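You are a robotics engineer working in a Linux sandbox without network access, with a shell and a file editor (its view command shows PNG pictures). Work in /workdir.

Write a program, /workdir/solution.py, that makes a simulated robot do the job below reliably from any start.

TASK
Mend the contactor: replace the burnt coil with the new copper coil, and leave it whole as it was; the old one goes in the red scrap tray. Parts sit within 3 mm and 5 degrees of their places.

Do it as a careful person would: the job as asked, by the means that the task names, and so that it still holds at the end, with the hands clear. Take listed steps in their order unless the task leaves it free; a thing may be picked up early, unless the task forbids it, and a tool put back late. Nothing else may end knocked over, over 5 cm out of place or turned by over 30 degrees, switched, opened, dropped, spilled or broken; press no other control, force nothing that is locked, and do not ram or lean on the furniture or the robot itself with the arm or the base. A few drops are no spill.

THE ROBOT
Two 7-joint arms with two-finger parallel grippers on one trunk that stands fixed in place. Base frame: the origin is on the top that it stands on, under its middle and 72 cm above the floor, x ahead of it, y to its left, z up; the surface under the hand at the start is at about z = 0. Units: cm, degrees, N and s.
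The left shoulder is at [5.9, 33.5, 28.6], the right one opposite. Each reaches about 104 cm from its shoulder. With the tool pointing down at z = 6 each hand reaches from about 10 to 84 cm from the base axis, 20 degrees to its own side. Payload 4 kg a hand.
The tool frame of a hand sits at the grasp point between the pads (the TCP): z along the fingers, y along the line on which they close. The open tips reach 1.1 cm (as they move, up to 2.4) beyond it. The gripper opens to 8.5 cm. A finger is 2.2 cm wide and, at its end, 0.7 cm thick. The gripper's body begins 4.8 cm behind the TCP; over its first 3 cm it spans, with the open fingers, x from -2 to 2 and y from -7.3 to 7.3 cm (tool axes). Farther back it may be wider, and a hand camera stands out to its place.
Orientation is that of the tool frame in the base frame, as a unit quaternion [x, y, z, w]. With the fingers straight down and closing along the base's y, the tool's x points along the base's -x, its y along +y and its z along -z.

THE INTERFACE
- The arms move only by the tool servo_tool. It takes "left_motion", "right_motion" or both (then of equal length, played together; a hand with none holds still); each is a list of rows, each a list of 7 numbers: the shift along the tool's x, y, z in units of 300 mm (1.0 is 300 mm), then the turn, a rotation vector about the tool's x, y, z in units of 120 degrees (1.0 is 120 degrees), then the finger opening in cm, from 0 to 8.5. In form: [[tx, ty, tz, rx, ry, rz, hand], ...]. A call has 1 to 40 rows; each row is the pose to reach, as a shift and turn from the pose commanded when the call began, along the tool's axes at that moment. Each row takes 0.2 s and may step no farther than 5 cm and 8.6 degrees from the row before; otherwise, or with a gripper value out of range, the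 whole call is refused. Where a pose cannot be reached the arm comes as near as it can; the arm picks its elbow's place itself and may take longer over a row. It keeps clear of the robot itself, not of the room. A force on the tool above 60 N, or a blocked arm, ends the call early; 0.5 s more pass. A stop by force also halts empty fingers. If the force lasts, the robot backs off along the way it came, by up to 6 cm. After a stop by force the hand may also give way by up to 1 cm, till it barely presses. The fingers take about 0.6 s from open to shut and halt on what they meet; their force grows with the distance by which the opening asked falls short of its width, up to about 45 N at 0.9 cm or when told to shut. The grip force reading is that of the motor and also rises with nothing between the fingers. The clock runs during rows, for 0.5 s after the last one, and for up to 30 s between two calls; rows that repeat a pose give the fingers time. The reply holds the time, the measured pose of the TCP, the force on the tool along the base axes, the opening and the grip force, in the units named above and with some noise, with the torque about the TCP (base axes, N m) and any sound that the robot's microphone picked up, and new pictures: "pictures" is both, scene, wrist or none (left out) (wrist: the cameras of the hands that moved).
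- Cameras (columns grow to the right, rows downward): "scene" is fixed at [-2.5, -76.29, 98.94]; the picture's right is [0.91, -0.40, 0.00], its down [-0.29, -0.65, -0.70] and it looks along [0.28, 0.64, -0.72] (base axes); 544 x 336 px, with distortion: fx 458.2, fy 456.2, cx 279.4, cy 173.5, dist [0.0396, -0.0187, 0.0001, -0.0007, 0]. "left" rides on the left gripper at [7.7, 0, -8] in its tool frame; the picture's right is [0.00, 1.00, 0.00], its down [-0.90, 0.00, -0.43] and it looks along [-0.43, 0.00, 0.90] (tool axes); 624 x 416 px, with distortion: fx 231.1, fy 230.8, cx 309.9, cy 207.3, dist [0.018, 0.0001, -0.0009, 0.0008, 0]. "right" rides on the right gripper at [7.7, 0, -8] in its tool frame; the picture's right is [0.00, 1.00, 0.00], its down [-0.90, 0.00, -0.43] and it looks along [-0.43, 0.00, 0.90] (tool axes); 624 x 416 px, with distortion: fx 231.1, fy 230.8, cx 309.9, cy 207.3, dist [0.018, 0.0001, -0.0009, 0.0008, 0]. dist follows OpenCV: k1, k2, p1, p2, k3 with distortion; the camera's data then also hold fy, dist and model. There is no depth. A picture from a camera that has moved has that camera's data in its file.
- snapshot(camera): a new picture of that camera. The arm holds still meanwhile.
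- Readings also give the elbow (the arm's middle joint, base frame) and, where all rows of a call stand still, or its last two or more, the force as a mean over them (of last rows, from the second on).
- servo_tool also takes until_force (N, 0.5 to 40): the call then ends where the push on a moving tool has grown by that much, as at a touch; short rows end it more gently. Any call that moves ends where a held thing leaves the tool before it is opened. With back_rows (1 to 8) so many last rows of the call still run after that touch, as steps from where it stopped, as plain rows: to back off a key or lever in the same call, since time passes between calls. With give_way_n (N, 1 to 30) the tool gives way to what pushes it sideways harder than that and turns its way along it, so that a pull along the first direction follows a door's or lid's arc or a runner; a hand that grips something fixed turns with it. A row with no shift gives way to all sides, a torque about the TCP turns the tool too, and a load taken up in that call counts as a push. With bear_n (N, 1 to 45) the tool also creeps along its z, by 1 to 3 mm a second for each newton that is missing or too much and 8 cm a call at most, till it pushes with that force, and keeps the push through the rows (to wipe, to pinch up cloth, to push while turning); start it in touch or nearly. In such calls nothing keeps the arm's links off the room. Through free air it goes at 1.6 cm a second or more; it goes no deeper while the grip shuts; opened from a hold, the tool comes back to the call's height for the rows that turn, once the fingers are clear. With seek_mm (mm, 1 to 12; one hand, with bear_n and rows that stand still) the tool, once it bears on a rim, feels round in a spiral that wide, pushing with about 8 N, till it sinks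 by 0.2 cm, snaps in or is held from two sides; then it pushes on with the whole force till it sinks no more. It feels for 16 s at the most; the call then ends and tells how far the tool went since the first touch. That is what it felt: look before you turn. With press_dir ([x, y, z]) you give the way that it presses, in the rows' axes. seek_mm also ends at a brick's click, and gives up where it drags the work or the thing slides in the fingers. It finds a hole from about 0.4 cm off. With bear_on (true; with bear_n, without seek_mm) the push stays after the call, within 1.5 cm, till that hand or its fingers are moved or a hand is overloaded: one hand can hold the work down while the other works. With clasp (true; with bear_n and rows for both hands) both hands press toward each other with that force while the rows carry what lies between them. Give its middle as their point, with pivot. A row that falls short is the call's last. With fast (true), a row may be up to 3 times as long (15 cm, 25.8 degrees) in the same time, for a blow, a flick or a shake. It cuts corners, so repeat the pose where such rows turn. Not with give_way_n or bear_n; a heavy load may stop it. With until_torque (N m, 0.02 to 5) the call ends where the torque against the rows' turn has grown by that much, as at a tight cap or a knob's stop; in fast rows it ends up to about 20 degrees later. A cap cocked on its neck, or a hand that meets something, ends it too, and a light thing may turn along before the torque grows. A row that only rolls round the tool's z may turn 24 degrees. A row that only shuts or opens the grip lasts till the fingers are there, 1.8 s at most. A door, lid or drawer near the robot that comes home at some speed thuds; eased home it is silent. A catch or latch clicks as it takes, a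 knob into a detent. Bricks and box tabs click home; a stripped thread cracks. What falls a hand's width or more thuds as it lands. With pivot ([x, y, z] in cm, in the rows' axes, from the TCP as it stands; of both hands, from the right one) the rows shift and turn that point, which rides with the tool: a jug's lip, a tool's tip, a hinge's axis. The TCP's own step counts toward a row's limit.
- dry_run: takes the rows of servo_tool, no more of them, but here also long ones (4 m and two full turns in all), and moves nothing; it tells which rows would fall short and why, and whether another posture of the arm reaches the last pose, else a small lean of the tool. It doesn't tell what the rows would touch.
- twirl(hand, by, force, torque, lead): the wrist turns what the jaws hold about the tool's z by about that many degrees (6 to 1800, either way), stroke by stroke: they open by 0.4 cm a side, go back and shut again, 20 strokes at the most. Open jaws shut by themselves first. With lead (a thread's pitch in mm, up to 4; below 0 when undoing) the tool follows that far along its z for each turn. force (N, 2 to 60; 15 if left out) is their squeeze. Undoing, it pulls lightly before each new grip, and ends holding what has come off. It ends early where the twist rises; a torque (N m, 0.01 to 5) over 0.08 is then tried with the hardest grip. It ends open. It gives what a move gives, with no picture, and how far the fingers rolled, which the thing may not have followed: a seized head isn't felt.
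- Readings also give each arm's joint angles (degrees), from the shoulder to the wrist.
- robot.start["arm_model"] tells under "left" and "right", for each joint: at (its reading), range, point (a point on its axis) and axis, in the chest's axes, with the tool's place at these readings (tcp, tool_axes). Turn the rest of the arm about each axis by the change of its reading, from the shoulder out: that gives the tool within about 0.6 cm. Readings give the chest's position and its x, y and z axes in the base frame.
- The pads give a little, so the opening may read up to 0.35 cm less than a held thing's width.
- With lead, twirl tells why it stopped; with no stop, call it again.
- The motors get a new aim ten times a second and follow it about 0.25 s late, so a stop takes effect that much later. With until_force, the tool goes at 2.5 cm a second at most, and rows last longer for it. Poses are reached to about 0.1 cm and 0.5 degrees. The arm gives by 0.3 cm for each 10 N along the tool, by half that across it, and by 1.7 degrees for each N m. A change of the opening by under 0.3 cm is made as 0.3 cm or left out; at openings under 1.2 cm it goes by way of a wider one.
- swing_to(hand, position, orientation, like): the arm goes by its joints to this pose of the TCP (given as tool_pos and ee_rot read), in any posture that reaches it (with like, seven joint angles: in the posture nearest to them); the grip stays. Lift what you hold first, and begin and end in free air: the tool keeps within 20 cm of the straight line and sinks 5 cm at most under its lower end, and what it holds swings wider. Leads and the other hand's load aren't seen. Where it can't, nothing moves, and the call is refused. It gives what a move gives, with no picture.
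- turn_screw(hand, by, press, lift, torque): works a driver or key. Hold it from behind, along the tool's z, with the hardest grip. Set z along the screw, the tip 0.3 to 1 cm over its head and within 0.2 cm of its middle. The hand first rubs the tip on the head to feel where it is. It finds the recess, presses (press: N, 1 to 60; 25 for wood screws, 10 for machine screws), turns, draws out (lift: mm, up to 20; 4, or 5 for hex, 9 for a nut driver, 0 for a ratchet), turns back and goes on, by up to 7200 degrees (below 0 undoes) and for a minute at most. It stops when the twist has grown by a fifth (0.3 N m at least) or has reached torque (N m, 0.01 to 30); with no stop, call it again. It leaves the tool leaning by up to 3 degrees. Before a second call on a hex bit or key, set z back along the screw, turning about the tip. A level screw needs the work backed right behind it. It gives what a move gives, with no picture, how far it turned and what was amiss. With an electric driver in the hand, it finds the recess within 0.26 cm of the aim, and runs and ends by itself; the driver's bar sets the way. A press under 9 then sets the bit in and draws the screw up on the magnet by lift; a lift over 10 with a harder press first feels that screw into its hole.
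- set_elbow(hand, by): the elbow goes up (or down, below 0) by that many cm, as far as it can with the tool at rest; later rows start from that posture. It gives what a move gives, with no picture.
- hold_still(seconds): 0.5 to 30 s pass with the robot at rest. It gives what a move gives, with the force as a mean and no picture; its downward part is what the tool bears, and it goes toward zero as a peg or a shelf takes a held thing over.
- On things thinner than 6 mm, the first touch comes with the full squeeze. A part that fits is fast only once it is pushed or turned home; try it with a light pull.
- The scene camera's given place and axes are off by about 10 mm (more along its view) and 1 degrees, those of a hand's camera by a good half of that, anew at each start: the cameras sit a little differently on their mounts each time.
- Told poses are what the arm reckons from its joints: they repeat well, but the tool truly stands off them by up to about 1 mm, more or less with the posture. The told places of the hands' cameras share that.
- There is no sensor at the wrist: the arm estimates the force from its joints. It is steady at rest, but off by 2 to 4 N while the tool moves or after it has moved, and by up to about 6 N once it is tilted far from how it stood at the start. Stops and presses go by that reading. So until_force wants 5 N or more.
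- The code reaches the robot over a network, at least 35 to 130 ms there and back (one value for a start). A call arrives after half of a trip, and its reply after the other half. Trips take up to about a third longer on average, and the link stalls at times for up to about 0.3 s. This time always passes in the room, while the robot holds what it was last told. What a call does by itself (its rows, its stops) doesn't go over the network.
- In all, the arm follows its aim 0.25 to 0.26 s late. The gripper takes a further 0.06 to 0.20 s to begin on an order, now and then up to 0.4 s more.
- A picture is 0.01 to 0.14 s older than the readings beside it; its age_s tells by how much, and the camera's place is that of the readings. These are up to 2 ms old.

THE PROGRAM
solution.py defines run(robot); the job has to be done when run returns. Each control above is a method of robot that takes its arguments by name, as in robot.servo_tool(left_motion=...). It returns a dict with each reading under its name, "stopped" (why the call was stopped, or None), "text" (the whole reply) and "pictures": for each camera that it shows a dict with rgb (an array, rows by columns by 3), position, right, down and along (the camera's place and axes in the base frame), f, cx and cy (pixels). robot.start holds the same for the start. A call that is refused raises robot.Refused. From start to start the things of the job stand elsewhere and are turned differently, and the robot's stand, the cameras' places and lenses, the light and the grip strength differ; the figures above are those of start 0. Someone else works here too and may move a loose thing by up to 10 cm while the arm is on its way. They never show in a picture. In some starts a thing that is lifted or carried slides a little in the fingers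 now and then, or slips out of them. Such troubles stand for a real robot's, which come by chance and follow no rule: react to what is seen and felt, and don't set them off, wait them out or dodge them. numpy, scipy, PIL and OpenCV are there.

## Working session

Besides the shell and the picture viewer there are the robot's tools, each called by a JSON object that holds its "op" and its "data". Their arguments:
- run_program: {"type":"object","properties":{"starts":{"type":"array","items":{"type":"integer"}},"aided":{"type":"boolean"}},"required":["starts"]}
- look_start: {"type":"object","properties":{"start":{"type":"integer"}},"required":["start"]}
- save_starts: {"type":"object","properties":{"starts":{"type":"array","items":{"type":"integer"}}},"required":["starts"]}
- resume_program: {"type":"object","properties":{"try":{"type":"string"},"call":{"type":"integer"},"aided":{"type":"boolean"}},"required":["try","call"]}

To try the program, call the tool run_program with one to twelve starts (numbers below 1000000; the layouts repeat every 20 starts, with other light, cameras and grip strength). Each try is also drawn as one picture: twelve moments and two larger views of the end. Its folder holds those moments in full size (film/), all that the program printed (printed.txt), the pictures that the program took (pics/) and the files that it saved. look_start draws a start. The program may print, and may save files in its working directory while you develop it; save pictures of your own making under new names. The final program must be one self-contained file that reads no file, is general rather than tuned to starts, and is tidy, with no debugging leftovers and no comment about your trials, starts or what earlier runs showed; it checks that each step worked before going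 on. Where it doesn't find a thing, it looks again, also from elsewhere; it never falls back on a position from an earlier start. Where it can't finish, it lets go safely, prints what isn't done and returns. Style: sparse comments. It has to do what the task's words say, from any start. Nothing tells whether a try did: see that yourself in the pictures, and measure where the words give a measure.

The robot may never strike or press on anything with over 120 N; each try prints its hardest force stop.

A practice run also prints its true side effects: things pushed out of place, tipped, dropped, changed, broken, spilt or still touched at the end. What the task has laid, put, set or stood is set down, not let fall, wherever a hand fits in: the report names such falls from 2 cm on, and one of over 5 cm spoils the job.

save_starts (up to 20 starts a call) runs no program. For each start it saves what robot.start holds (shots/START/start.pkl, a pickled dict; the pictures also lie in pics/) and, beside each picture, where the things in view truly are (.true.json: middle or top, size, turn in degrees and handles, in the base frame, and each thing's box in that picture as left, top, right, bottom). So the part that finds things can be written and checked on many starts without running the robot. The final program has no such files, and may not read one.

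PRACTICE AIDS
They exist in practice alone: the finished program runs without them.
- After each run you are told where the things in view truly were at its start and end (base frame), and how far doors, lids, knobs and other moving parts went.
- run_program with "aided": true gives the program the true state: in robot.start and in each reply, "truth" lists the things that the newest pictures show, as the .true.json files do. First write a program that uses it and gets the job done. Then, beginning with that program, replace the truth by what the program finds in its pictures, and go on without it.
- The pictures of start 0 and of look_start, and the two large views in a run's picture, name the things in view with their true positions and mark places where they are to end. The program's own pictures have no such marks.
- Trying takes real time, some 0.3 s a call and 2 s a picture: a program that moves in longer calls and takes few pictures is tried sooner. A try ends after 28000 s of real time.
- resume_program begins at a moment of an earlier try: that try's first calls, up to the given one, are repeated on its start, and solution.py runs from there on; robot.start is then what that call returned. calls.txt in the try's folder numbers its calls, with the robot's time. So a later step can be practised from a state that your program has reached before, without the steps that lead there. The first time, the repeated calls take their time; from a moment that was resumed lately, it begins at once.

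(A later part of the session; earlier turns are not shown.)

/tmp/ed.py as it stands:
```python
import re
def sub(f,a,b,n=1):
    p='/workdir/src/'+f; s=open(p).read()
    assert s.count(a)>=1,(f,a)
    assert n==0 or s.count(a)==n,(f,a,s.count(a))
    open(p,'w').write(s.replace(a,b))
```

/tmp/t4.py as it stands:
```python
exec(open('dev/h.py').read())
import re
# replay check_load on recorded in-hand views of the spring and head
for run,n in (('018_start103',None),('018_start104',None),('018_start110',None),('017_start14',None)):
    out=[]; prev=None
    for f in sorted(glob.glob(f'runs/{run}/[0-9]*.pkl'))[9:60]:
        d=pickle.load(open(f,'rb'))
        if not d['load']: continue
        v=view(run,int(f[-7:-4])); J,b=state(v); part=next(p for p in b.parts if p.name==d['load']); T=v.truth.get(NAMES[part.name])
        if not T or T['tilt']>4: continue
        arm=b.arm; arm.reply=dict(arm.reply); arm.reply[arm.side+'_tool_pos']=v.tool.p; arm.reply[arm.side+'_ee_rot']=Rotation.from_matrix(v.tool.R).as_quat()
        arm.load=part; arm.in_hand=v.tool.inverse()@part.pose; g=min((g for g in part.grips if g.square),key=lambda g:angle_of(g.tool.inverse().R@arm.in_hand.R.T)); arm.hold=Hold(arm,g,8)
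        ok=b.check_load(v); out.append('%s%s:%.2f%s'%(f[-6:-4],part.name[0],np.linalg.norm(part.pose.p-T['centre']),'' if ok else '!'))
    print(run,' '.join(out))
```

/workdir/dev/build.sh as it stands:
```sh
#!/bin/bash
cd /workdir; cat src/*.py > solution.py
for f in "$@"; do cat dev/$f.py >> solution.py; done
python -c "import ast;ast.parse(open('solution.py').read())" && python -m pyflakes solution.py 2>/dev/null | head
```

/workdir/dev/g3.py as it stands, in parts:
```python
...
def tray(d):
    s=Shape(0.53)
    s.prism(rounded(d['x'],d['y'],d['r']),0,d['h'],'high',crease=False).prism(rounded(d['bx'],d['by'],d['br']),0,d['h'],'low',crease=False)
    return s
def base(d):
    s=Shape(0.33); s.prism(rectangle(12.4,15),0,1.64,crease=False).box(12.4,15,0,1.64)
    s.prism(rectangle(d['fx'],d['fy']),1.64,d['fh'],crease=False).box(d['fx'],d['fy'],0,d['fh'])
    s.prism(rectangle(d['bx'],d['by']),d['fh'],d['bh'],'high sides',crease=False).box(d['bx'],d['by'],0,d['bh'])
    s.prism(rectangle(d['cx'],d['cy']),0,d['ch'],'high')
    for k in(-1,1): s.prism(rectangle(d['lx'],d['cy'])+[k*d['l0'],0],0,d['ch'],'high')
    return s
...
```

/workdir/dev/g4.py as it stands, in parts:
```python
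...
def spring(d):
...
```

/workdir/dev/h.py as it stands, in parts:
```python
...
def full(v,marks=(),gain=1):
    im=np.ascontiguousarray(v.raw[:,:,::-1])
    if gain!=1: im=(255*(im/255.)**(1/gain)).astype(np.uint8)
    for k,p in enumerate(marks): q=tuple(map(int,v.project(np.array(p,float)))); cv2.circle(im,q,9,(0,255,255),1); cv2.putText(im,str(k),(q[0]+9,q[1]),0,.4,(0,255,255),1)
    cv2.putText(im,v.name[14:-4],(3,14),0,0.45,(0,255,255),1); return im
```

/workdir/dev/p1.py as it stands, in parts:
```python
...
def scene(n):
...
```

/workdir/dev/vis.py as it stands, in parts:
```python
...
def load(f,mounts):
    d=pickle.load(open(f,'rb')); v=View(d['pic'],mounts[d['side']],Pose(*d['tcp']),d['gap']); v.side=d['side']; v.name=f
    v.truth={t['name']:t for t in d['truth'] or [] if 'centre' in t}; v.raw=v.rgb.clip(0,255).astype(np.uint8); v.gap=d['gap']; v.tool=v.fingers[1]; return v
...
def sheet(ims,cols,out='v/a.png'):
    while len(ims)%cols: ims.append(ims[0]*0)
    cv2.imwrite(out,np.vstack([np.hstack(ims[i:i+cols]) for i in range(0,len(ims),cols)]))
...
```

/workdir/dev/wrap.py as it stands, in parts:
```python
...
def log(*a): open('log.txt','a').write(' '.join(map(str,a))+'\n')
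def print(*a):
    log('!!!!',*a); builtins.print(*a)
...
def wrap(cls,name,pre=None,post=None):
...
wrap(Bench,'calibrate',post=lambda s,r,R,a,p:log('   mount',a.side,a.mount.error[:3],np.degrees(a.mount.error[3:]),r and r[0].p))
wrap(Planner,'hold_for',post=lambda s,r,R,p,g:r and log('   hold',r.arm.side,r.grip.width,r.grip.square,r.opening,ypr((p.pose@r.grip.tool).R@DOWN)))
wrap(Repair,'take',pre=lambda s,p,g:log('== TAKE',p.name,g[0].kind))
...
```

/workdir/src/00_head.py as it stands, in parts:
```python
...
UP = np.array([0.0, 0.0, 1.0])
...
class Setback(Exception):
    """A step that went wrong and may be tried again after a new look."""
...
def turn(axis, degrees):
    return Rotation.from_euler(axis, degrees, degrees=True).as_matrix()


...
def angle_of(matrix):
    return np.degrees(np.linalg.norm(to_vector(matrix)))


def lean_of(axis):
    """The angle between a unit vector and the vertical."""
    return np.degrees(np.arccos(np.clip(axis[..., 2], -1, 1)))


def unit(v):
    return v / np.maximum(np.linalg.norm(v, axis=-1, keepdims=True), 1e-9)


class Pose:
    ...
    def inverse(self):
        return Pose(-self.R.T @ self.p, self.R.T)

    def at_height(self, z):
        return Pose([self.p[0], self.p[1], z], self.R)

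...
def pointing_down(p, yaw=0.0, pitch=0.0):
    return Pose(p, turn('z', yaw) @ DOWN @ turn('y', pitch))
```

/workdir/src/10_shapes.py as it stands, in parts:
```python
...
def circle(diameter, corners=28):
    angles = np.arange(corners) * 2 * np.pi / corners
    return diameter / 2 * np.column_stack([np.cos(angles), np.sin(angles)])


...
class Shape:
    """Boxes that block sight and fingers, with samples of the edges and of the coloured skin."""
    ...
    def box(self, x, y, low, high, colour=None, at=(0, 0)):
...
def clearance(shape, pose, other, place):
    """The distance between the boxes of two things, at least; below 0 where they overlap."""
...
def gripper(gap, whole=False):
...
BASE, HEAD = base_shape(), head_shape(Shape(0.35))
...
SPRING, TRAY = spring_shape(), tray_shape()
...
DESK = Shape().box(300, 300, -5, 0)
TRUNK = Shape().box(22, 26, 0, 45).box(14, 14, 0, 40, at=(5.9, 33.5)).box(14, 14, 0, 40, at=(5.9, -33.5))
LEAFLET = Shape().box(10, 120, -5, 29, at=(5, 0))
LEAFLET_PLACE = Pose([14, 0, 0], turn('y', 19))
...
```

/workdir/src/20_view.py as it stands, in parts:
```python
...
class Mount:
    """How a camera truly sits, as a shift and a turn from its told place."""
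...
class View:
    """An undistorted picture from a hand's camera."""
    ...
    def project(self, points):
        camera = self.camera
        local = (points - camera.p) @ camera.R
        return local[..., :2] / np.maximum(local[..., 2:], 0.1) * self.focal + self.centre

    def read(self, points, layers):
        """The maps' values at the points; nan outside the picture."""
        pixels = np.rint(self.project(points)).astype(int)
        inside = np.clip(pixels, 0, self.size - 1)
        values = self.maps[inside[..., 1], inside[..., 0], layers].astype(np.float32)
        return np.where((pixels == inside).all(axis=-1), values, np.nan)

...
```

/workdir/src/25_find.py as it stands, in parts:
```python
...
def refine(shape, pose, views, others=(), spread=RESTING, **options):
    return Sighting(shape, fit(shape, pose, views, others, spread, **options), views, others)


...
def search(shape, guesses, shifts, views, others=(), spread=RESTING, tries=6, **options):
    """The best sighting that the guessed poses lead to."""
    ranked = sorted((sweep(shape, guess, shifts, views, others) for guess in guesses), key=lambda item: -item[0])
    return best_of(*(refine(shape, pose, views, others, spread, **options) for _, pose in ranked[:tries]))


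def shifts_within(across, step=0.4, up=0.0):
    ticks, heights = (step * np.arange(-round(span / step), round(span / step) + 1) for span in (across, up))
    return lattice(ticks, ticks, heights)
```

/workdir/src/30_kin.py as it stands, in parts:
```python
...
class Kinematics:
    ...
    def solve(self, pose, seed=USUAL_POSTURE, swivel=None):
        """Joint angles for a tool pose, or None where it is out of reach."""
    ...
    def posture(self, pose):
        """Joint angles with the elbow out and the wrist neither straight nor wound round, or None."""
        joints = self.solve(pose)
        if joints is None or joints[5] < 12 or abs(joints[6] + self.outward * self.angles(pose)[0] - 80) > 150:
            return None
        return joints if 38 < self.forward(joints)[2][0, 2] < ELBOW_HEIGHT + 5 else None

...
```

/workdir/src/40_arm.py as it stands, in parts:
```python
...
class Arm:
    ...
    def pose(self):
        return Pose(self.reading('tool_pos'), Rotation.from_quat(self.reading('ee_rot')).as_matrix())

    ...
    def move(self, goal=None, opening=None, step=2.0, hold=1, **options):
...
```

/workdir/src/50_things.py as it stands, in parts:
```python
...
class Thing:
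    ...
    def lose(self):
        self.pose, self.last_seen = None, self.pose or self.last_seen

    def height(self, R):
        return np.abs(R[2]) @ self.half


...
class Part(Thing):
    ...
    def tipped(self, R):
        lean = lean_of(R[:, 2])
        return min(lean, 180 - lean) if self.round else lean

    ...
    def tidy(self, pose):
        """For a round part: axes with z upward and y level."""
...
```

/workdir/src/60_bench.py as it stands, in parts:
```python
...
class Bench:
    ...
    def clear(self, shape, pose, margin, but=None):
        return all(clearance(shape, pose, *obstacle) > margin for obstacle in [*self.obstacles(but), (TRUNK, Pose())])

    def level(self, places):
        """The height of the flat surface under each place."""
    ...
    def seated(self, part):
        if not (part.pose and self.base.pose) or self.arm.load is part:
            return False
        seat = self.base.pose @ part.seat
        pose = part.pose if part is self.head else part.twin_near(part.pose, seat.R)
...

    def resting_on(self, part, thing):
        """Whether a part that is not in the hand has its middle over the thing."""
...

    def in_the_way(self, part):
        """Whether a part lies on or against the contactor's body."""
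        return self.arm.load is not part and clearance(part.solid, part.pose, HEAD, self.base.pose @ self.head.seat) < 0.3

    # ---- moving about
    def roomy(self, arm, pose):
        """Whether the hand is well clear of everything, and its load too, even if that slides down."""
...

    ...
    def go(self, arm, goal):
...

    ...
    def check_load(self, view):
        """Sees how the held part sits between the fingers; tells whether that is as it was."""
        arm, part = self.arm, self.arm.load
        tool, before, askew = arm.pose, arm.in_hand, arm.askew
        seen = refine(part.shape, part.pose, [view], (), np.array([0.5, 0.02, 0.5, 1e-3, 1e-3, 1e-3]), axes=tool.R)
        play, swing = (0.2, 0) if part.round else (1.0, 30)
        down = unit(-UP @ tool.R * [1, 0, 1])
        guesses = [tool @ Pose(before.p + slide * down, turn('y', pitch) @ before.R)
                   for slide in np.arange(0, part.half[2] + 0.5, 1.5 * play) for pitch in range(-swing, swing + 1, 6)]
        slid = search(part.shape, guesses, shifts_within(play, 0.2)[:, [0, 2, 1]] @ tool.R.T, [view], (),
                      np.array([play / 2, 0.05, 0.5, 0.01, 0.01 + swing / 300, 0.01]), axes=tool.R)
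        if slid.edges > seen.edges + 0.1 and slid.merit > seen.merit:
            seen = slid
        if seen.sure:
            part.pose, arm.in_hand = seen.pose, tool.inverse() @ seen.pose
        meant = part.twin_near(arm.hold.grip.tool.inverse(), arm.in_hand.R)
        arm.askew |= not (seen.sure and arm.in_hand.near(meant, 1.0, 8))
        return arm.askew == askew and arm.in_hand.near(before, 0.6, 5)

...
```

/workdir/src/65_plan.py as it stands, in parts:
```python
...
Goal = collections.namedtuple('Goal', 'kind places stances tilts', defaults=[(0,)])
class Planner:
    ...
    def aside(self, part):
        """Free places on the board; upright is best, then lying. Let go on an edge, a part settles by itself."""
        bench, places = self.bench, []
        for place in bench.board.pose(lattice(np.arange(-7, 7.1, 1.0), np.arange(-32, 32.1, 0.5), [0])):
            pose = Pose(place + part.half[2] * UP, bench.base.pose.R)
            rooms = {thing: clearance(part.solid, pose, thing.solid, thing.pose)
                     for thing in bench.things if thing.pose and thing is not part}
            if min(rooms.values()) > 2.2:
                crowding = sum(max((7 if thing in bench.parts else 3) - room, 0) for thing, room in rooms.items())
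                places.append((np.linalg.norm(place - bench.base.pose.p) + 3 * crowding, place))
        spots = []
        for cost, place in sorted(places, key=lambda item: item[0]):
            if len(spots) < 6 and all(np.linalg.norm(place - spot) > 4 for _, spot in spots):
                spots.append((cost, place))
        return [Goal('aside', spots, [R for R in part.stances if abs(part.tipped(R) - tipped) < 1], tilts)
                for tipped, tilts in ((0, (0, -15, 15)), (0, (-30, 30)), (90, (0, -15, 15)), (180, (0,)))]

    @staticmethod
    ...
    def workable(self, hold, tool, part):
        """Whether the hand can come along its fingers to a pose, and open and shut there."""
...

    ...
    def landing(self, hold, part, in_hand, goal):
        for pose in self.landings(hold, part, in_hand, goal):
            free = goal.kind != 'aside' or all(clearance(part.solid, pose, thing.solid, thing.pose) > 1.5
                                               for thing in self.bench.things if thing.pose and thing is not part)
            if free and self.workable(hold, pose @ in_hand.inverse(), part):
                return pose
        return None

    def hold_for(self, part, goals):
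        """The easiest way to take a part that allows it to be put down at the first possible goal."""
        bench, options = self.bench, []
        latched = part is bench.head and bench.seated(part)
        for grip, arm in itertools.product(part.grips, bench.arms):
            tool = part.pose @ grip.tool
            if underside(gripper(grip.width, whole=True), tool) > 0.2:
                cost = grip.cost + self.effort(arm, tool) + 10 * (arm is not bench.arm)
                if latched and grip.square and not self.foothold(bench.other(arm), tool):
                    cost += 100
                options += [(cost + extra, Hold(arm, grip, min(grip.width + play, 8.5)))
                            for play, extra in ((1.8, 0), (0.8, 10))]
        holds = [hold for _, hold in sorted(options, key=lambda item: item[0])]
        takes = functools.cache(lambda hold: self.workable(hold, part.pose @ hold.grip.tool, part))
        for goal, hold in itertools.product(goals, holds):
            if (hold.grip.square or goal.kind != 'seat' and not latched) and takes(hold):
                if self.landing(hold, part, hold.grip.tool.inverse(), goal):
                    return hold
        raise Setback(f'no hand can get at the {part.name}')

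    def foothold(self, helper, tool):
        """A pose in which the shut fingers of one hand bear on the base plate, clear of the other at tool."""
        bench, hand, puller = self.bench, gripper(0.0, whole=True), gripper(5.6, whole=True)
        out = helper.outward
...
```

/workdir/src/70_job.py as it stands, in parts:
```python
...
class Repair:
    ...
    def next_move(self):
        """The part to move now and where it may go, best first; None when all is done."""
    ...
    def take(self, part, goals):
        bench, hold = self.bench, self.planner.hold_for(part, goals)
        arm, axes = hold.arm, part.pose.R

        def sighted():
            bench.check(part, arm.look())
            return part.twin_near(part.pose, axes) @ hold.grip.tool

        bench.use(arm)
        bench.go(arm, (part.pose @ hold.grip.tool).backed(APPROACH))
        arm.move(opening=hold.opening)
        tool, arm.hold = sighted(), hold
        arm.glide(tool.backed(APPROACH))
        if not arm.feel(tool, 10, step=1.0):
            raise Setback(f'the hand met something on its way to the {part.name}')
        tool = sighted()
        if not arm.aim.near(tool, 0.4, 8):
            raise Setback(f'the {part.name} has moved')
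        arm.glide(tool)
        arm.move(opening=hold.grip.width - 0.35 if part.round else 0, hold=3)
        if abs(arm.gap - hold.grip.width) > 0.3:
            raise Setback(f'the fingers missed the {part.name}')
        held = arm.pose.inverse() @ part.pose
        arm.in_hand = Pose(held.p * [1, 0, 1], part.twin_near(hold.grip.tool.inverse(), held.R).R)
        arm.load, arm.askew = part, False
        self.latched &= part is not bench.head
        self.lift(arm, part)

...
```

```bash
cd /workdir; cat > /tmp/e4.py <<'E'
exec(open('/tmp/ed.py').read())
s=open('/workdir/src/60_bench.py').read()
a=s.index('        seen = refine(part.shape, part.pose, [view], (), np.array([0.5, 0.02'); b=s.index('        if slid.edges > seen.edges')
s=s[:a]+'''        play, swing = (0.0, 0) if part.round else (1.0, 30)
        spread, down = np.array([0.02 + play / 2, 0.02, 0.5, 1e-3, 1e-3, 1e-3]), unit(-UP @ tool.R * [1, 0, 1])
        seen = refine(part.shape, part.pose, [view], (), spread, axes=tool.R)
        guesses = [tool @ Pose(before.p + slide * down, turn('y', pitch) @ before.R)
                   for slide in np.arange(0, part.half[2] + 0.6, 0.3 + play) for pitch in range(-swing, swing + 1, 6)]
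        slid = search(part.shape, guesses, shifts_within(play, 0.2)[:, [0, 2, 1]] @ tool.R.T, [view], (),
                      spread + [0, 0.03, 0, 0.01, swing / 300, 0.01], axes=tool.R)
'''+s[b:]
open('/workdir/src/60_bench.py','w').write(s)
E
python /tmp/e4.py; python /tmp/t4.py
cat > dev/p6.py <<'E'
exec(open('dev/p1.py').read().split("if __name__")[0])
rng=np.random.default_rng(int(sys.argv[1]))
for trial in range(int(sys.argv[2])):
    n=rng.choice([100,102,103,104,105,106,108,109,110,111,112,113,200,201,203,204,205])
    try: J=scene(n)
    except Exception: continue
    b=J.bench; P=J.planner; name=['new','spring','head','old'][trial%4]; part=getattr(b,name)
    b.head.pose=b.base.pose@Pose([-.5,-13 if b.new.pose.p[1]-b.base.pose.p[1]<19 else 13.5,3.4]); 
    b.spring.pose=b.base.pose@Pose([-8,-13,1]) if b.head.pose.p[1]<b.base.pose.p[1] else b.base.pose@Pose([0,-12,1])
    if name!='old': b.old.pose=b.tray.pose@Pose([0,0,2])
    if name in('spring','head'): b.new.pose=b.base.pose@b.new.seat
    if name=='head': b.spring.pose=b.base.pose@b.spring.seat
    while True:
        R=turn('z',rng.uniform(0,360))@[turn('x',90),turn('y',90),turn('x',180)][rng.choice(3,p=[.42,.42,.16])]
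        p=b.base.pose([rng.uniform(-14,11),rng.uniform(-22,26),0]); pose=part.tidy(Pose(p,R)); pose=pose.at_height(b.level(p)+part.height(pose.R))
        if b.clear(part.solid,pose,-0.01,part): break
    part.pose=pose; out=[]; t0=time.time()
    for k in range(6):
        m=J.next_move()
        if not m or m[0] is not part: break
        try: h=P.hold_for(*m)
        except Setback as e: out.append('FAIL'); break
        b.arm=h.arm; tool=part.pose@h.grip.tool
        for g in m[1]:
            L=P.landing(h,part,h.grip.tool.inverse(),g)
            if L: break
        out.append('%s%d>%s%d/%d'%(h.arm.side[0],lean_of(-tool.R[:,2]),g.kind[:3],part.tipped(L.R),lean_of(-(L@h.grip.tool).R[:,2])))
        F=min(g.stances,key=lambda R:angle_of(R@L.R.T)); part.pose=part.tidy(Pose(L.p,F))
        if g.kind!='seat': part.pose=part.pose.at_height(b.level(L.p)+part.height(part.pose.R))
        J.latched=part is b.head and g.kind=='seat'
    else: out.append('LOOP')
    print(name,pose.p,'rel',(pose.p-b.base.pose.p)[:2],'axis',pose.R[:,2],' '.join(out),'%.0fs'%(time.time()-t0),flush=True)
E
(timeout 500 python dev/p6.py 1 24 > /tmp/o1 2>&1 &  timeout 500 python dev/p6.py 2 24 > /tmp/o2 2>&1; wait); cat /tmp/o1 /tmp/o2 | sed 's/  */ /g'
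```

```text
018_start103 12h:0.16 13h:0.19 17s:0.20 18s:0.53 22b:0.14 23b:0.20 27n:0.24 28n:0.11 29n:0.16 33s:0.17 34s:1.30! 37s:0.25 41s:0.14 42s:0.52 43s:0.43 58h:0.17 59h:0.13 60h:0.20
018_start104 12h:0.12 13h:0.16 17s:0.18 18s:0.20 22b:0.11 23b:0.10 27n:0.16 28n:0.13 29n:0.14 33s:0.17 34s:1.53!
018_start110 12h:0.04 13h:0.07 17s:0.11 18s:0.08 22b:0.04 23b:0.04 38n:0.12 39n:0.07 40n:0.06 44s:0.09 45s:0.10 46s:0.24 50h:0.07! 51h:0.06! 52h:0.06! 56h:0.06 57h:0.09 58h:0.04
017_start14 12h:0.05 13h:0.04 17s:0.12 18s:0.10 22b:0.06 23b:0.03 27n:0.09 28n:0.05 29n:0.06 33s:0.04 34s:0.05 35s:0.08 39h:0.06 40h:0.04 41h:0.05
head [29.5 15.8 4.7] rel [-5.8 15.8] axis [ 0. -1. 0.] l0>asi15/74 l0>sea0/0 3s
old [24.7 7.3 2.8] rel [-10.6 -2.7] axis [-0.3 0.9 0. ] r0>scr90/0 1s
new [40.5 7.8 3.1] rel [10.2 2.8] axis [1. 0.2 0. ] r0>asi89/0 l14>asi15/60 l0>sea0/0 12s
spring [35.7 12.4 3.9] rel [5.4 7.4] axis [0.7 0.7 0. ] r15>asi15/60 r0>sea0/0 3s
head [34.1 19.1 4.7] rel [-1.2 14.1] axis [ 0.5 -0.8 0. ] r0>asi15/74 r0>sea0/0 2s
old [33.4 20.8 2.8] rel [ 3.1 15.8] axis [0.6 0.8 0. ] r0>scr90/0 1s
new [18.3 24.1 3.1] rel [-12. 19.1] axis [-0.9 -0.3 0. ] r15>asi89/15 l14>asi15/60 l0>sea0/0 7s
spring [34.3 23.1 2.3] rel [ 4. 18.1] axis [1. 0. 0.] r15>asi15/60 r0>sea0/0 3s
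head [41.4 34.3 4.7] rel [ 6.1 24.3] axis [0.2 1. 0. ] l29>asi15/44 l0>sea0/0 3s
new [26.9 11.3 4.1] rel [-3.4 6.3] axis [ 0. 0. -1.] r15>asi105/59 r0>asi29/59 r0>sea0/0 20s
head [37. 25.5 4.3] rel [ 6.7 20.5] axis [-0. 0. -1.] r0>asi104/75 r15>asi15/60 r0>sea0/0 14s
new [16.6 17.9 2.8] rel [-8.7 17.9] axis [0. 1. 0.] FAIL 1s
spring [15.4 -4. 2.3] rel [-9.9 -4. ] axis [0.9 0.4 0. ] l29>asi15/45 r0>sea0/0 3s
head [23.9 8.4 4.7] rel [-11.4 8.4] axis [-0.1 1. 0. ] l14>asi15/60 l0>sea0/0 5s
old [ 36.2 -15.3 3.1] rel [ 10.9 -10.3] axis [-0.3 1. 0. ] r14>scr89/14 2s
head [ 14. -17.2 3.7] rel [-11.3 -12.2] axis [0.3 0.9 0. ] FAIL 1s
old [19.1 5.7 4.7] rel [-6.2 5.7] axis [1. 0.2 0. ] r0>scr89/0 2s
new [18.6 11.8 2.8] rel [-11.7 6.8] axis [-0.3 1. 0. ] r0>asi29/59 r0>sea0/0 10s
head [45.5 15.8 4.7] rel [10.2 10.8] axis [-0.9 0.5 0. ] l14>asi15/60 l0>sea0/0 6s
old [29.3 22.4 2.8] rel [-6. 22.4] axis [ 0.8 -0.6 0. ] r0>scr90/0 1s
new [18.9 -7.3 3.1] rel [-11.4 -12.3] axis [-0.9 0.3 0. ] r0>asi89/0 r29>asi15/44 r0>sea0/0 8s
old [25.9 29.7 2.8] rel [-4.4 24.7] axis [ 0.8 -0.6 0. ] r0>scr90/0 1s
new [ 24.1 -16. 2.8] rel [-11.2 -21. ] axis [0.4 0.9 0. ] r30>asi15/44 r0>sea0/0 4s
head [ 19.1 -14.2 4.7] rel [-11.2 -19.2] axis [1. 0.1 0. ] r14>asi15/60 r0>sea0/0 2s
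old [ 24.3 -14.6 2.8] rel [ -6. -19.6] axis [ 1. -0.1 0. ] FAIL 1s
new [ 45.3 -19.1 2.5] rel [ 10. -19.1] axis [ 0. 0. -1.] l15>asi104/59 l14>asi15/60 l0>sea0/0 8s
head [33.9 19.6 4.7] rel [ 8.6 19.6] axis [-1. 0.3 0. ] r0>asi29/59 l0>sea0/0 11s
old [40.7 12.5 3.1] rel [10.4 7.5] axis [-1. -0.3 0. ] r0>scr89/0 1s
new [35. 26. 2.8] rel [-0.3 16. ] axis [ 0.3 -0.9 0. ] l14>asi15/60 l0>sea0/0 3s
spring [26.4 24.4 1.9] rel [ 1.1 24.4] axis [-0. -0. 1.] r0>sea0/0 1s
head [39.1 -7.8 4.7] rel [ 3.8 -12.8] axis [ 0.7 -0.7 0. ] r0>asi15/74 r0>sea0/0 2s
spring [21.4 36.5 1.4] rel [-13.9 21.5] axis [1. 0.2 0. ] l44>asi15/30 l0>sea0/0 3s
head [27.9 22.3 3.7] rel [-2.4 17.3] axis [ 1. -0.3 0. ] r29>asi15/44 r0>sea0/0 4s
old [ 34.9 -10.3 2.5] rel [ 9.6 -10.3] axis [ 0. -0. -1.] r0>scr180/0 1s
```

```bash
cd /workdir; cat > /tmp/p7.py <<'E'
exec(open('dev/p1.py').read().split("if __name__")[0])
J=scene(113); b=J.bench
for y in (-30,-22,-15,-8,0,8,15,22,30,38):
    row=[]
    for x in (12,14,16,18,20):
        r=''
        for arm in b.arms:
            ok=[arm.model.posture(pointing_down([x,y,3],yaw)) is not None and arm.model.posture(pointing_down([x,y,9.5],yaw)) is not None for yaw in range(0,360,45)]
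            sol=[arm.model.solve(pointing_down([x,y,3],yaw)) is not None for yaw in range(0,360,45)]
            r+='%d/%d '%(sum(ok),sum(sol))
        r+='c%d'%sum(clearance(gripper(6.2,True),pointing_down([x,y,3],yaw),TRUNK,Pose())>.2 for yaw in range(0,360,45))
        row.append(r)
    print(y,' | '.join(row))
E
python /tmp/p7.py
```

```text
-30 0/0 8/8 c0 | 0/0 8/8 c0 | 0/0 7/7 c0 | 0/0 7/7 c0 | 0/0 7/7 c3
-22 0/0 8/8 c0 | 0/0 8/8 c0 | 0/0 8/8 c0 | 0/0 8/8 c3 | 0/0 8/8 c6
-15 0/0 7/7 c0 | 0/0 7/7 c0 | 0/0 8/8 c0 | 0/0 8/8 c6 | 0/0 8/8 c6
-8 7/8 7/7 c0 | 7/8 7/7 c0 | 7/8 7/7 c0 | 7/8 7/7 c3 | 7/7 7/7 c5
0 7/8 7/8 c0 | 7/8 7/8 c0 | 7/8 7/8 c0 | 7/7 7/7 c3 | 7/7 7/7 c5
8 7/7 7/8 c0 | 7/7 7/8 c0 | 7/7 7/8 c0 | 7/7 7/8 c3 | 7/7 7/7 c5
15 7/7 0/0 c0 | 7/7 0/0 c0 | 8/8 0/0 c0 | 8/8 0/0 c6 | 8/8 0/0 c6
22 8/8 0/0 c0 | 8/8 0/0 c0 | 8/8 0/0 c0 | 8/8 0/0 c3 | 8/8 0/0 c6
30 8/8 0/0 c0 | 8/8 0/0 c0 | 7/7 0/0 c0 | 7/7 0/0 c0 | 7/7 0/0 c3
38 7/7 0/0 c0 | 7/7 0/0 c0 | 7/7 0/0 c0 | 0/7 0/0 c0 | 0/7 0/0 c3
```

View /workdir/start0/pics/000_scene.png

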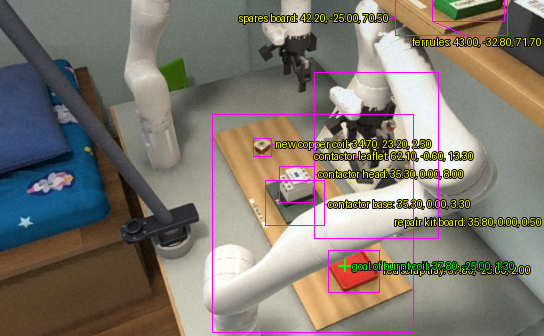

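```bash
cd /workdir; cat > /tmp/a.py <<'E'
exec(open('dev/h.py').read())
ims=[]
for n in (0,113,104):
    s=pickle.load(open(f'shots/{n}/start.pkl','rb')); v=View(s['pictures']['scene'],Mount(),Pose(),8)
    k=2; im=cv2.resize(np.ascontiguousarray(v.rgb.clip(0,255).astype(np.uint8)[:,:,::-1]),None,fx=k,fy=k,interpolation=cv2.INTER_CUBIC)
    print(s['chest position'],s['arm_model']['left']['point'][0],s['arm_model']['right']['point'][0])
    for c,r,hs in (((0,0),6,(0,6)),((5.9,33.5),5,(0,30)),((5.9,-33.5),5,(0,30))):
        for h in hs:
            P=np.c_[circle(2*r)+c,np.full(28,h)]; cv2.polylines(im,[(v.project(P)*k).astype(np.int32)],True,(0,255,255),1)
    ims.append(im[:,100:700])
sheet(ims,3)
E
python /tmp/a.py
```

```text
[0.01, 0.01, 28.57] [6.0, 33.0, -12.83] [6.0, -33.0, -12.83]
[0.01, 0.02, 28.57] [6.0, 33.0, -12.83] [6.0, -33.0, -12.83]
[0.01, 0.01, 28.58] [6.0, 33.0, -12.83] [6.0, -33.0, -12.83]
```

View /workdir/v/a.png

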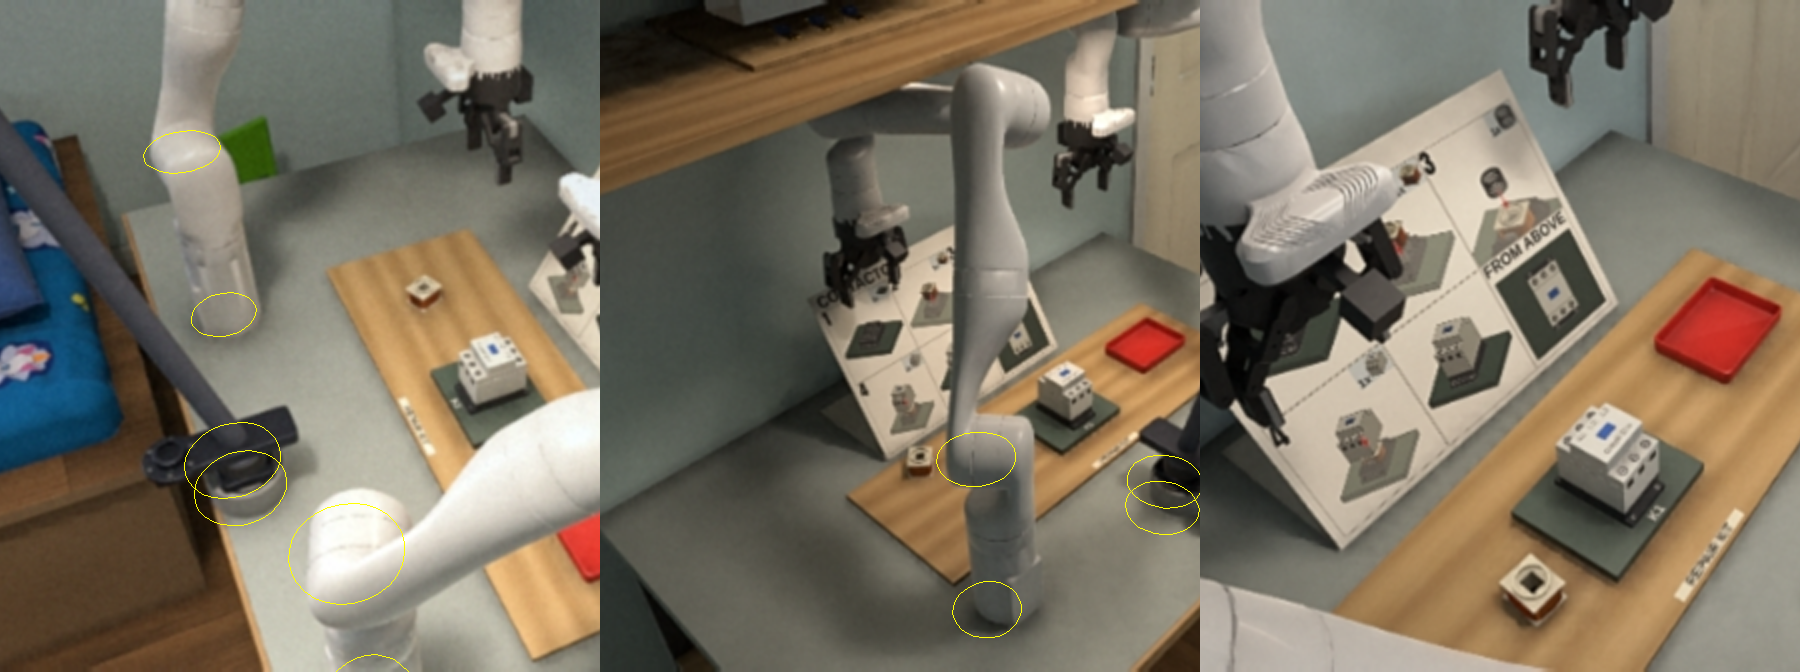

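```bash
cd /workdir; cat > /tmp/e5.py <<'E'
exec(open('/tmp/ed.py').read())
sub('10_shapes.py','''TRUNK = Shape().box(22, 26, 0, 45).box(14, 14, 0, 40, at=(5.9, 33.5)).box(14, 14, 0, 40, at=(5.9, -33.5))
''','''TRUNK = Shape().box(16, 14, 0, 100).box(12, 12, 0, 40, at=(5.9, 33.3)).box(12, 12, 0, 40, at=(5.9, -33.3))
''')
sub('65_plan.py','''        holds = [hold for _, hold in sorted(options, key=lambda item: item[0])]
        takes = functools.cache(lambda hold: self.workable(hold, part.pose @ hold.grip.tool, part))
        for goal, hold in itertools.product(goals, holds):
            if (hold.grip.square or goal.kind != 'seat' and not latched) and takes(hold):
                if self.landing(hold, part, hold.grip.tool.inverse(), goal):
                    return hold
''','''        takes = functools.cache(lambda hold: self.workable(hold, part.pose @ hold.grip.tool, part))
        for goal in goals:
            stances = np.array(goal.stances)
            leans = [lean_of(-stances @ hold.grip.tool.R[:, 2]).min() for _, hold in options]
            for k in np.argsort([cost + lean ** 2 / 100 for (cost, _), lean in zip(options, leans)], kind='stable'):
                hold = options[k][1]
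                if (hold.grip.square or goal.kind != 'seat' and not latched) and takes(hold):
                    if self.landing(hold, part, hold.grip.tool.inverse(), goal):
                        return hold
''')
E
python /tmp/e5.py; (timeout 550 python dev/p6.py 1 40 > /tmp/o1 2>&1 &  timeout 550 python dev/p6.py 2 40 > /tmp/o2 2>&1; wait); cat /tmp/o1 /tmp/o2 | sed 's/  */ /g; s/axis//' | grep -v 'scr[0-9]*/0 '| cut -c1-120
```

```text
head [29.5 15.8 4.7] rel [-5.8 15.8]  [ 0. -1. 0.] r29>asi15/44 r0>sea0/0 2s
new [40.5 7.8 3.1] rel [10.2 2.8]  [1. 0.2 0. ] r0>asi89/0 r29>asi15/44 r0>sea0/0 8s
spring [35.7 12.4 3.9] rel [5.4 7.4]  [0.7 0.7 0. ] r30>asi15/44 r0>sea0/0 3s
head [34.1 19.1 4.7] rel [-1.2 14.1]  [ 0.5 -0.8 0. ] r29>asi15/44 r0>sea0/0 2s
new [18.3 24.1 3.1] rel [-12. 19.1]  [-0.9 -0.3 0. ] r0>asi89/0 r14>asi29/45 r0>sea0/0 22s
spring [34.3 23.1 2.3] rel [ 4. 18.1]  [1. 0. 0.] r15>asi15/60 r0>sea0/0 3s
head [41.4 34.3 4.7] rel [ 6.1 24.3]  [0.2 1. 0. ] l44>asi0/45 l0>sea0/0 2s
new [26.9 11.3 4.1] rel [-3.4 6.3]  [ 0. 0. -1.] r29>asi105/45 r29>asi15/44 r0>sea0/0 14s
head [37. 25.5 4.3] rel [ 6.7 20.5]  [-0. 0. -1.] r45>asi90/45 r15>asi15/60 r0>sea0/0 20s
new [16.6 17.9 2.8] rel [-8.7 17.9]  [0. 1. 0.] FAIL 1s
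spring [15.4 -4. 2.3] rel [-9.9 -4. ]  [0.9 0.4 0. ] l29>asi15/44 l0>sea0/0 3s
head [23.9 8.4 4.7] rel [-11.4 8.4]  [-0.1 1. 0. ] r29>asi0/59 r0>sea0/0 4s
old [ 36.2 -15.3 3.1] rel [ 10.9 -10.3]  [-0.3 1. 0. ] r14>scr89/14 2s
head [ 14. -17.2 3.7] rel [-11.3 -12.2]  [0.3 0.9 0. ] r44>asi0/45 r0>sea0/0 2s
spring [40.3 16.7 3.9] rel [5. 6.7]  [ 0.2 -1. 0. ] r15>asi15/60 r0>sea0/0 3s
head [13.2 -3.6 4.7] rel [-12.1 1.4]  [-0.4 -0.9 0. ] r60>asi104/45 r0>asi29/59 l0>sea0/0 15s
new [45.7 13. 3.1] rel [10.4 8. ]  [-0.8 -0.5 0. ] r29>asi15/44 r0>sea0/0 3s
head [31.2 28.2 3.7] rel [-4.1 23.2]  [-0.1 1. 0. ] l44>asi0/45 l0>sea0/0 2s
spring [27.9 18.8 1.9] rel [-7.4 18.8]  [-0. -0. 1.] r0>sea0/0 2s
head [25.4 19.5 4.7] rel [-4.9 14.5]  [ 0.3 -0.9 0. ] r29>asi15/44 r0>sea0/0 2s
new [18.6 11.8 2.8] rel [-11.7 6.8]  [-0.3 1. 0. ] r14>asi29/45 r0>sea0/0 11s
head [45.5 15.8 4.7] rel [10.2 10.8]  [-0.9 0.5 0. ] r44>asi15/30 r0>sea0/0 2s
new [18.9 -7.3 3.1] rel [-11.4 -12.3]  [-0.9 0.3 0. ] l0>asi29/59 l0>sea0/0 7s
new [ 24.1 -16. 2.8] rel [-11.2 -21. ]  [0.4 0.9 0. ] r30>asi15/44 r0>sea0/0 2s
head [ 19.1 -14.2 4.7] rel [-11.2 -19.2]  [1. 0.1 0. ] r29>asi15/44 r0>sea0/0 2s
old [ 24.3 -14.6 2.8] rel [ -6. -19.6]  [ 1. -0.1 0. ] l14>scr90/15 2s
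new [ 45.3 -19.1 2.5] rel [ 10. -19.1]  [ 0. 0. -1.] l30>asi89/60 l29>asi0/59 l0>sea0/0 9s
head [ 12.9 -13.1 4.7] rel [-12.4 -13.1]  [-0.9 -0.4 0. ] l29>asi15/44 l0>sea0/0 2s
spring [35. 21. 2.3] rel [-0.3 16. ]  [ 0.3 -0.9 0. ] r44>asi15/30 r0>sea0/0 3s
new [21.1 9.3 2.8] rel [-9.2 4.3]  [-0.9 -0.4 0. ] r0>asi29/59 r0>sea0/0 7s
spring [21.4 31.5 1.4] rel [-13.9 21.5]  [1. 0.2 0. ] l44>asi15/30 l0>sea0/0 3s
head [27.9 22.3 3.7] rel [-2.4 17.3]  [ 1. -0.3 0. ] r29>asi15/44 r0>sea0/0 2s
spring [ 17.3 -14.6 1.9] rel [ -8. -14.6]  [ 0. -0. 1.] l0>sea0/0 2s
head [34.1 18.4 4.3] rel [ 3.8 13.4]  [-0. 0. -1.] l29>asi104/45 l30>asi15/44 l0>sea0/0 21s
spring [25.1 12.9 1.9] rel [-10.2 2.9]  [ 0. -0. 1.] r0>sea0/0 2s
head [34.7 25.3 4.3] rel [ 4.4 20.3]  [ 0. 0. -1.] r15>asi104/60 r30>asi15/44 r0>sea0/0 18s
old [12.9 17.8 3.1] rel [-12.4 17.8]  [ 0.6 -0.8 0. ] r14>scr89/14 2s
spring [39.5 31.6 2.3] rel [ 4.2 21.6]  [1. 0.1 0. ] r30>asi15/44 r0>sea0/0 3s
head [23.2 23.8 3.7] rel [-12.1 13.8]  [-1. 0.2 0. ] r0>asi29/59 r0>sea0/0 9s
```

```bash
cd /workdir; cat > /tmp/e6.py <<'E'
exec(open('/tmp/ed.py').read())
sub('65_plan.py','''        raise Setback(f'no hand can get at the {part.name}')
''','''        return None

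    def first_hold(self, part, goals):
        """A hold on the part, or else on a loose neighbour that has to make room for it."""
        bench = self.bench
        rooms = {other: clearance(part.solid, part.pose, other.solid, other.pose)
                 for other in bench.parts if other is not part and not bench.seated(other)}
        for each in [part, *sorted((other for other in rooms if rooms[other] < 6), key=rooms.get)]:
            hold = self.hold_for(each, goals if each is part else self.aside(each))
            if hold:
                return each, hold
        raise Setback(f'no hand can get at the {part.name}')
''')
sub('70_job.py','''        bench, hold = self.bench, self.planner.hold_for(part, goals)
''','''        bench, (part, hold) = self.bench, self.planner.first_hold(part, goals)
''')
s=open('dev/p6.py').read()
s=s.replace("if b.clear(part.solid,pose,-0.01,part): break","if b.clear(part.solid,pose,-0.01,part) and (len(sys.argv)<4 or min(clearance(part.solid,pose,s,q) for s,q in [(HEAD,b.base.pose@b.head.seat),(b.head.solid,b.head.pose if part is not b.head else Pose([0,0,-50])),(TRAY,b.tray.pose)])<.4): break")
s=s.replace("[turn('x',90),turn('y',90),turn('x',180)][rng.choice(3,p=[.42,.42,.16])]","[turn('x',90),turn('y',90),turn('x',180),np.eye(3)][rng.choice(4,p=[.32,.32,.12,.24])]")
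s=s.replace("""        try: h=P.hold_for(*m)
        except Setback as e: out.append('FAIL'); break
""","""        try: q,h=P.first_hold(*m)
        except Setback as e: out.append('FAIL'); break
        if q is not part:
            q.pose=next(filter(None,(P.landing(h,q,h.grip.tool.inverse(),g) for g in P.aside(q)))); out.append('MOVE '+q.name); continue
""")
open('dev/p6.py','w').write(s)
sub('../dev/wrap.py',"wrap(Planner,'hold_for',post=lambda s,r,R,p,g:r and log('   hold',","wrap(Planner,'hold_for',post=lambda s,r,R,p,g:r and log('   hold',p.name,")
E
python /tmp/e6.py; (timeout 570 python dev/p6.py 3 48 t > /tmp/o1 2>&1 &  timeout 570 python dev/p6.py 4 48 t > /tmp/o2 2>&1; wait); cat /tmp/o1 /tmp/o2 | wc -l; cat /tmp/o1 /tmp/o2 | sed 's/  */ /g; s/axis//' | grep -E 'FAIL|LOOP|MOVE|Error|>.*>.*>.*>'| cut -c1-140
```

```text
35
ValueError: matmul: Input operand 1 has a mismatch in its core dimension 0, with gufunc signature (n?,k),(k,m?)->(n?,m?) (size 3 is differen
ValueError: matmul: Input operand 1 has a mismatch in its core dimension 0, with gufunc signature (n?,k),(k,m?)->(n?,m?) (size 3 is differen
```

```bash
cd /workdir; cat > /tmp/e7.py <<'E'
exec(open('/tmp/ed.py').read())
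sub('65_plan.py','''        return [Goal('aside', spots, [R for R in part.stances if abs(part.tipped(R) - tipped) < 1], tilts)
                for tipped, tilts in ((0, (0, -15, 15)), (0, (-30, 30)), (90, (0, -15, 15)), (180, (0,)))]
''','''        goals = [Goal('aside', spots, [R for R in part.stances if abs(part.tipped(R) - tipped) < 1], tilts)
                 for tipped, tilts in ((0, (0, -15, 15)), (0, (-30, 30)), (90, (0, -15, 15)), (180, (0,)))]
        return [goal for goal in goals if goal.stances]
''')
E
python /tmp/e7.py; (timeout 570 python dev/p6.py 3 48 t > /tmp/o1 2>&1 &  timeout 570 python dev/p6.py 4 48 t > /tmp/o2 2>&1; wait); cat /tmp/o1 /tmp/o2 | wc -l; cat /tmp/o1 /tmp/o2 | sed 's/  */ /g; s/axis//' | grep -E 'FAIL|LOOP|MOVE|Error|>.*>.*>.*>'| cut -c1-140
```

```text
56
spring [25.5 -0.3 3.9] rel [0.2 4.7]  [0.9 0.4 0. ] MOVE head r41>asi15/44 r0>sea0/0 6s
spring [ 34.9 -20.7 2.3] rel [ -0.4 -20.7]  [0. 0. 1.] MOVE burnt coil 4s
spring [36.3 24.1 2.3] rel [1. 9.1]  [-1. -0.1 0. ] MOVE head l33>asi15/60 l0>sea0/0 7s
new [41.2 12.4 3.1] rel [ 5.9 12.4]  [ 0.6 -0.8 0. ] MOVE head r29>asi15/44 r0>sea0/0 5s
```

```bash
cd /workdir; cat > /tmp/e8.py <<'E'
exec(open('/tmp/ed.py').read())
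sub('60_bench.py','''        """Whether a part lies on or against the contactor's body."""
        return self.arm.load is not part and clearance(part.solid, part.pose, HEAD, self.base.pose @ self.head.seat) < 0.3
''','''        """Whether a part lies on or against the contactor's body, or in the scrap tray."""
        room = clearance(part.solid, part.pose, HEAD, self.base.pose @ self.head.seat)
        return self.arm.load is not part and room < 0.3 or self.resting_on(part, self.tray)
''')
E
python /tmp/e8.py
cat > dev/drop.py <<'E'

MAXLOOK=230
_put2=Repair.put; DROPS=collections.Counter(); RNG=[None]
def put2(s,part,goals):
    b=s.bench; arm=b.arm
    if RNG[0] is None: RNG[0]=np.random.default_rng(int(abs(b.base.pose.p[0]*1e4+b.base.pose.p[1]*1e3)))
    rng=RNG[0]
    if not DROPS[part.name] and goals[0].kind in('seat','scrap'):
        DROPS[part.name]+=1
        for _ in range(300):
            p=b.base.pose([rng.uniform(-8,8),rng.uniform(-13,20),rng.uniform(8,14)+(part is b.head)*1])
            tool=pointing_down(p,rng.uniform(-180,180),rng.choice([-1,1])*rng.uniform(45,65))
            if arm.model.posture(tool) is not None and arm.model.posture(tool.at_height(22)) is not None and b.roomy(arm,tool) and b.clear(gripper(8.5,whole=True),tool,1,part): break
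        log('== DROP',part.name,tool.p)
        b.go(arm,tool); arm.load=None; arm.move(opening=8.5,hold=3); part.lose()
        raise Setback('test drop '+part.name)
    return _put2(s,part,goals)
Repair.put=put2
E
dev/build.sh wrap drop
```

```text
(no output)
```

{"op": "run_program", "data": {"starts": [102,104,106,111], "aided": true}}

```text
start 102: the program ran to its end; ended at 943 s after 348 calls; force stops 0; side effects: ct burnt was dropped, not set down; picture: runs/022_start102/film.png
truly, at the start (base frame, cm): new copper coil middle [22.5, 25.9, 2.5], turned 122.0 degrees; contactor head middle [25.3, 0.0, 8.0], turned -90.0 degrees; red scrap tray top [27.8, -25.0, 1.3], turned -90.0 degrees; contactor leaflet middle [51.4, 3.7, 13.3], turned -91.0 degrees; contactor base middle [25.3, 0.0, 3.3], turned -90.0 degrees; red scrap tray middle [27.8, -25.0, 2.0], turned -90.0 degrees; repair kit board middle [25.8, 0.0, 0.5], turned -90.0 degrees
truly, at the end (base frame, cm): new copper coil middle [22.5, 25.9, 2.5], turned 122.0 degrees; return spring middle [24.8, -12.0, 1.9], turned -90.0 degrees; contactor head middle [28.6, 13.6, 4.3], turned -90.0 degrees; burnt coil middle [7.1, -5.5, 1.9], turned -164.0 degrees; red scrap tray top [27.8, -25.0, 1.3], turned -90.0 degrees; red scrap tray middle [27.8, -25.0, 2.0], turned -90.0 degrees
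Setback: test drop burnt coil.
Stopped: the burnt coil is not to be found.
Not done: the burnt coil is not in the scrap tray.
Not done: the new coil is not fitted in the mended contactor.
Not done: the spring is not fitted in the mended contactor.
Not done: the head is not fitted in the mended contactor.

start 104: the program ran to its end; ended at 597 s after 322 calls; force stops 0; side effects: none; picture: runs/022_start104/film.png
truly, at the start (base frame, cm): new copper coil middle [29.6, 17.5, 2.5], turned -7.0 degrees; contactor head middle [30.3, 5.0, 8.0], turned -90.0 degrees; red scrap tray top [32.8, -20.0, 1.3], turned -90.0 degrees; contactor leaflet middle [56.6, 2.2, 13.3], turned -93.0 degrees; red scrap tray middle [32.8, -20.0, 2.0], turned -90.0 degrees; contactor base middle [30.3, 5.0, 3.3], turned -90.0 degrees; repair kit board middle [30.8, 5.0, 0.5], turned -90.0 degrees
truly, at the end (base frame, cm): new copper coil middle [29.6, 17.5, 2.5], turned -7.0 degrees; return spring middle [37.8, 16.9, 1.9], turned -90.0 degrees; contactor head middle [29.8, -8.0, 4.3], turned -90.0 degrees; burnt coil middle [42.4, 2.2, 3.1], turned 62.0 degrees; red scrap tray top [32.8, -20.0, 1.3], turned -90.0 degrees; red scrap tray middle [32.8, -20.0, 2.0], turned -90.0 degrees
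Setback: test drop burnt coil.
Setback: the burnt coil is not where it was.
Setback: the burnt coil is not where it was.
Setback: the burnt coil is not where it was.
Setback: the burnt coil is not where it was.
Setback: the burnt coil is not where it was.
Stopped: trying again did not help.
Not done: the burnt coil is not in the scrap tray.
Not done: the new coil is not fitted in the mended contactor.
Not done: the spring is not fitted in the mended contactor.
Not done: the head is not fitted in the mended contactor.

start 106: the program ran to its end; ended at 772 s after 407 calls; force stops 0; side effects: none; picture: runs/022_start106/film.png
truly, at the start (base frame, cm): new copper coil middle [30.5, 21.2, 2.5], turned -52.0 degrees; contactor head middle [25.3, -5.0, 8.0], turned -90.0 degrees; red scrap tray top [27.8, -30.0, 1.3], turned -90.0 degrees; contactor leaflet middle [51.6, 2.6, 13.3], turned -90.0 degrees; red scrap tray middle [27.8, -30.0, 2.0], turned -90.0 degrees; contactor base middle [25.3, -5.0, 3.3], turned -90.0 degrees; repair kit board middle [25.8, -5.0, 0.5], turned -90.0 degrees
truly, at the end (base frame, cm): new copper coil middle [30.5, 21.2, 2.5], turned -52.0 degrees; return spring middle [24.8, -17.0, 1.9], turned -90.0 degrees; contactor head middle [24.8, 8.5, 4.3], turned -90.0 degrees; burnt coil middle [11.4, 12.7, 2.1], turned 53.0 degrees; red scrap tray top [27.8, -30.0, 1.3], turned -90.0 degrees; red scrap tray middle [27.8, -30.0, 2.0], turned -90.0 degrees
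Setback: test drop burnt coil.
Setback: the burnt coil is not where it was.
Setback: the burnt coil is not where it was.
Setback: the burnt coil is not where it was.
Setback: the burnt coil is not where it was.
Setback: the burnt coil is not where it was.
Stopped: trying again did not help.
Not done: the burnt coil is not in the scrap tray.
Not done: the new coil is not fitted in the mended contactor.
Not done: the spring is not fitted in the mended contactor.
Not done: the head is not fitted in the mended contactor.

start 111: the program ran to its end; ended at 727 s after 398 calls; force stops 0; side effects: ct burnt was dropped, not set down; picture: runs/022_start111/film.png
truly, at the start (base frame, cm): new copper coil middle [30.6, 35.0, 2.5], turned 131.0 degrees; contactor head middle [35.3, 15.0, 8.0], turned -90.0 degrees; red scrap tray top [37.8, -10.0, 1.3], turned -90.0 degrees; contactor base middle [35.3, 15.0, 3.3], turned -90.0 degrees; red scrap tray middle [37.8, -10.0, 2.0], turned -90.0 degrees; repair kit board middle [35.8, 15.0, 0.5], turned -90.0 degrees; contactor leaflet middle [62.2, 11.6, 13.3], turned -93.0 degrees
truly, at the end (base frame, cm): new copper coil middle [30.6, 35.0, 2.5], turned 131.0 degrees; return spring middle [38.7, 27.2, 1.9], turned -60.0 degrees; contactor head middle [34.7, 1.9, 4.3], turned -90.0 degrees; burnt coil middle [25.7, 30.8, 2.5], turned -134.0 degrees; red scrap tray top [37.8, -10.0, 1.3], turned -90.0 degrees
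Setback: the spring slipped out of the fingers.
Setback: test drop burnt coil.
Setback: the burnt coil is not where it was.
Setback: the burnt coil is not where it was.
Setback: the burnt coil is not where it was.
Setback: the burnt coil is not where it was.
Setback: the burnt coil is not where it was.
Stopped: trying again did not help.
Not done: the burnt coil is not in the scrap tray.
Not done: the new coil is not fitted in the mended contactor.
Not done: the spring is not fitted in the mended contactor.
Not done: the head is not fitted in the mended contactor.
```

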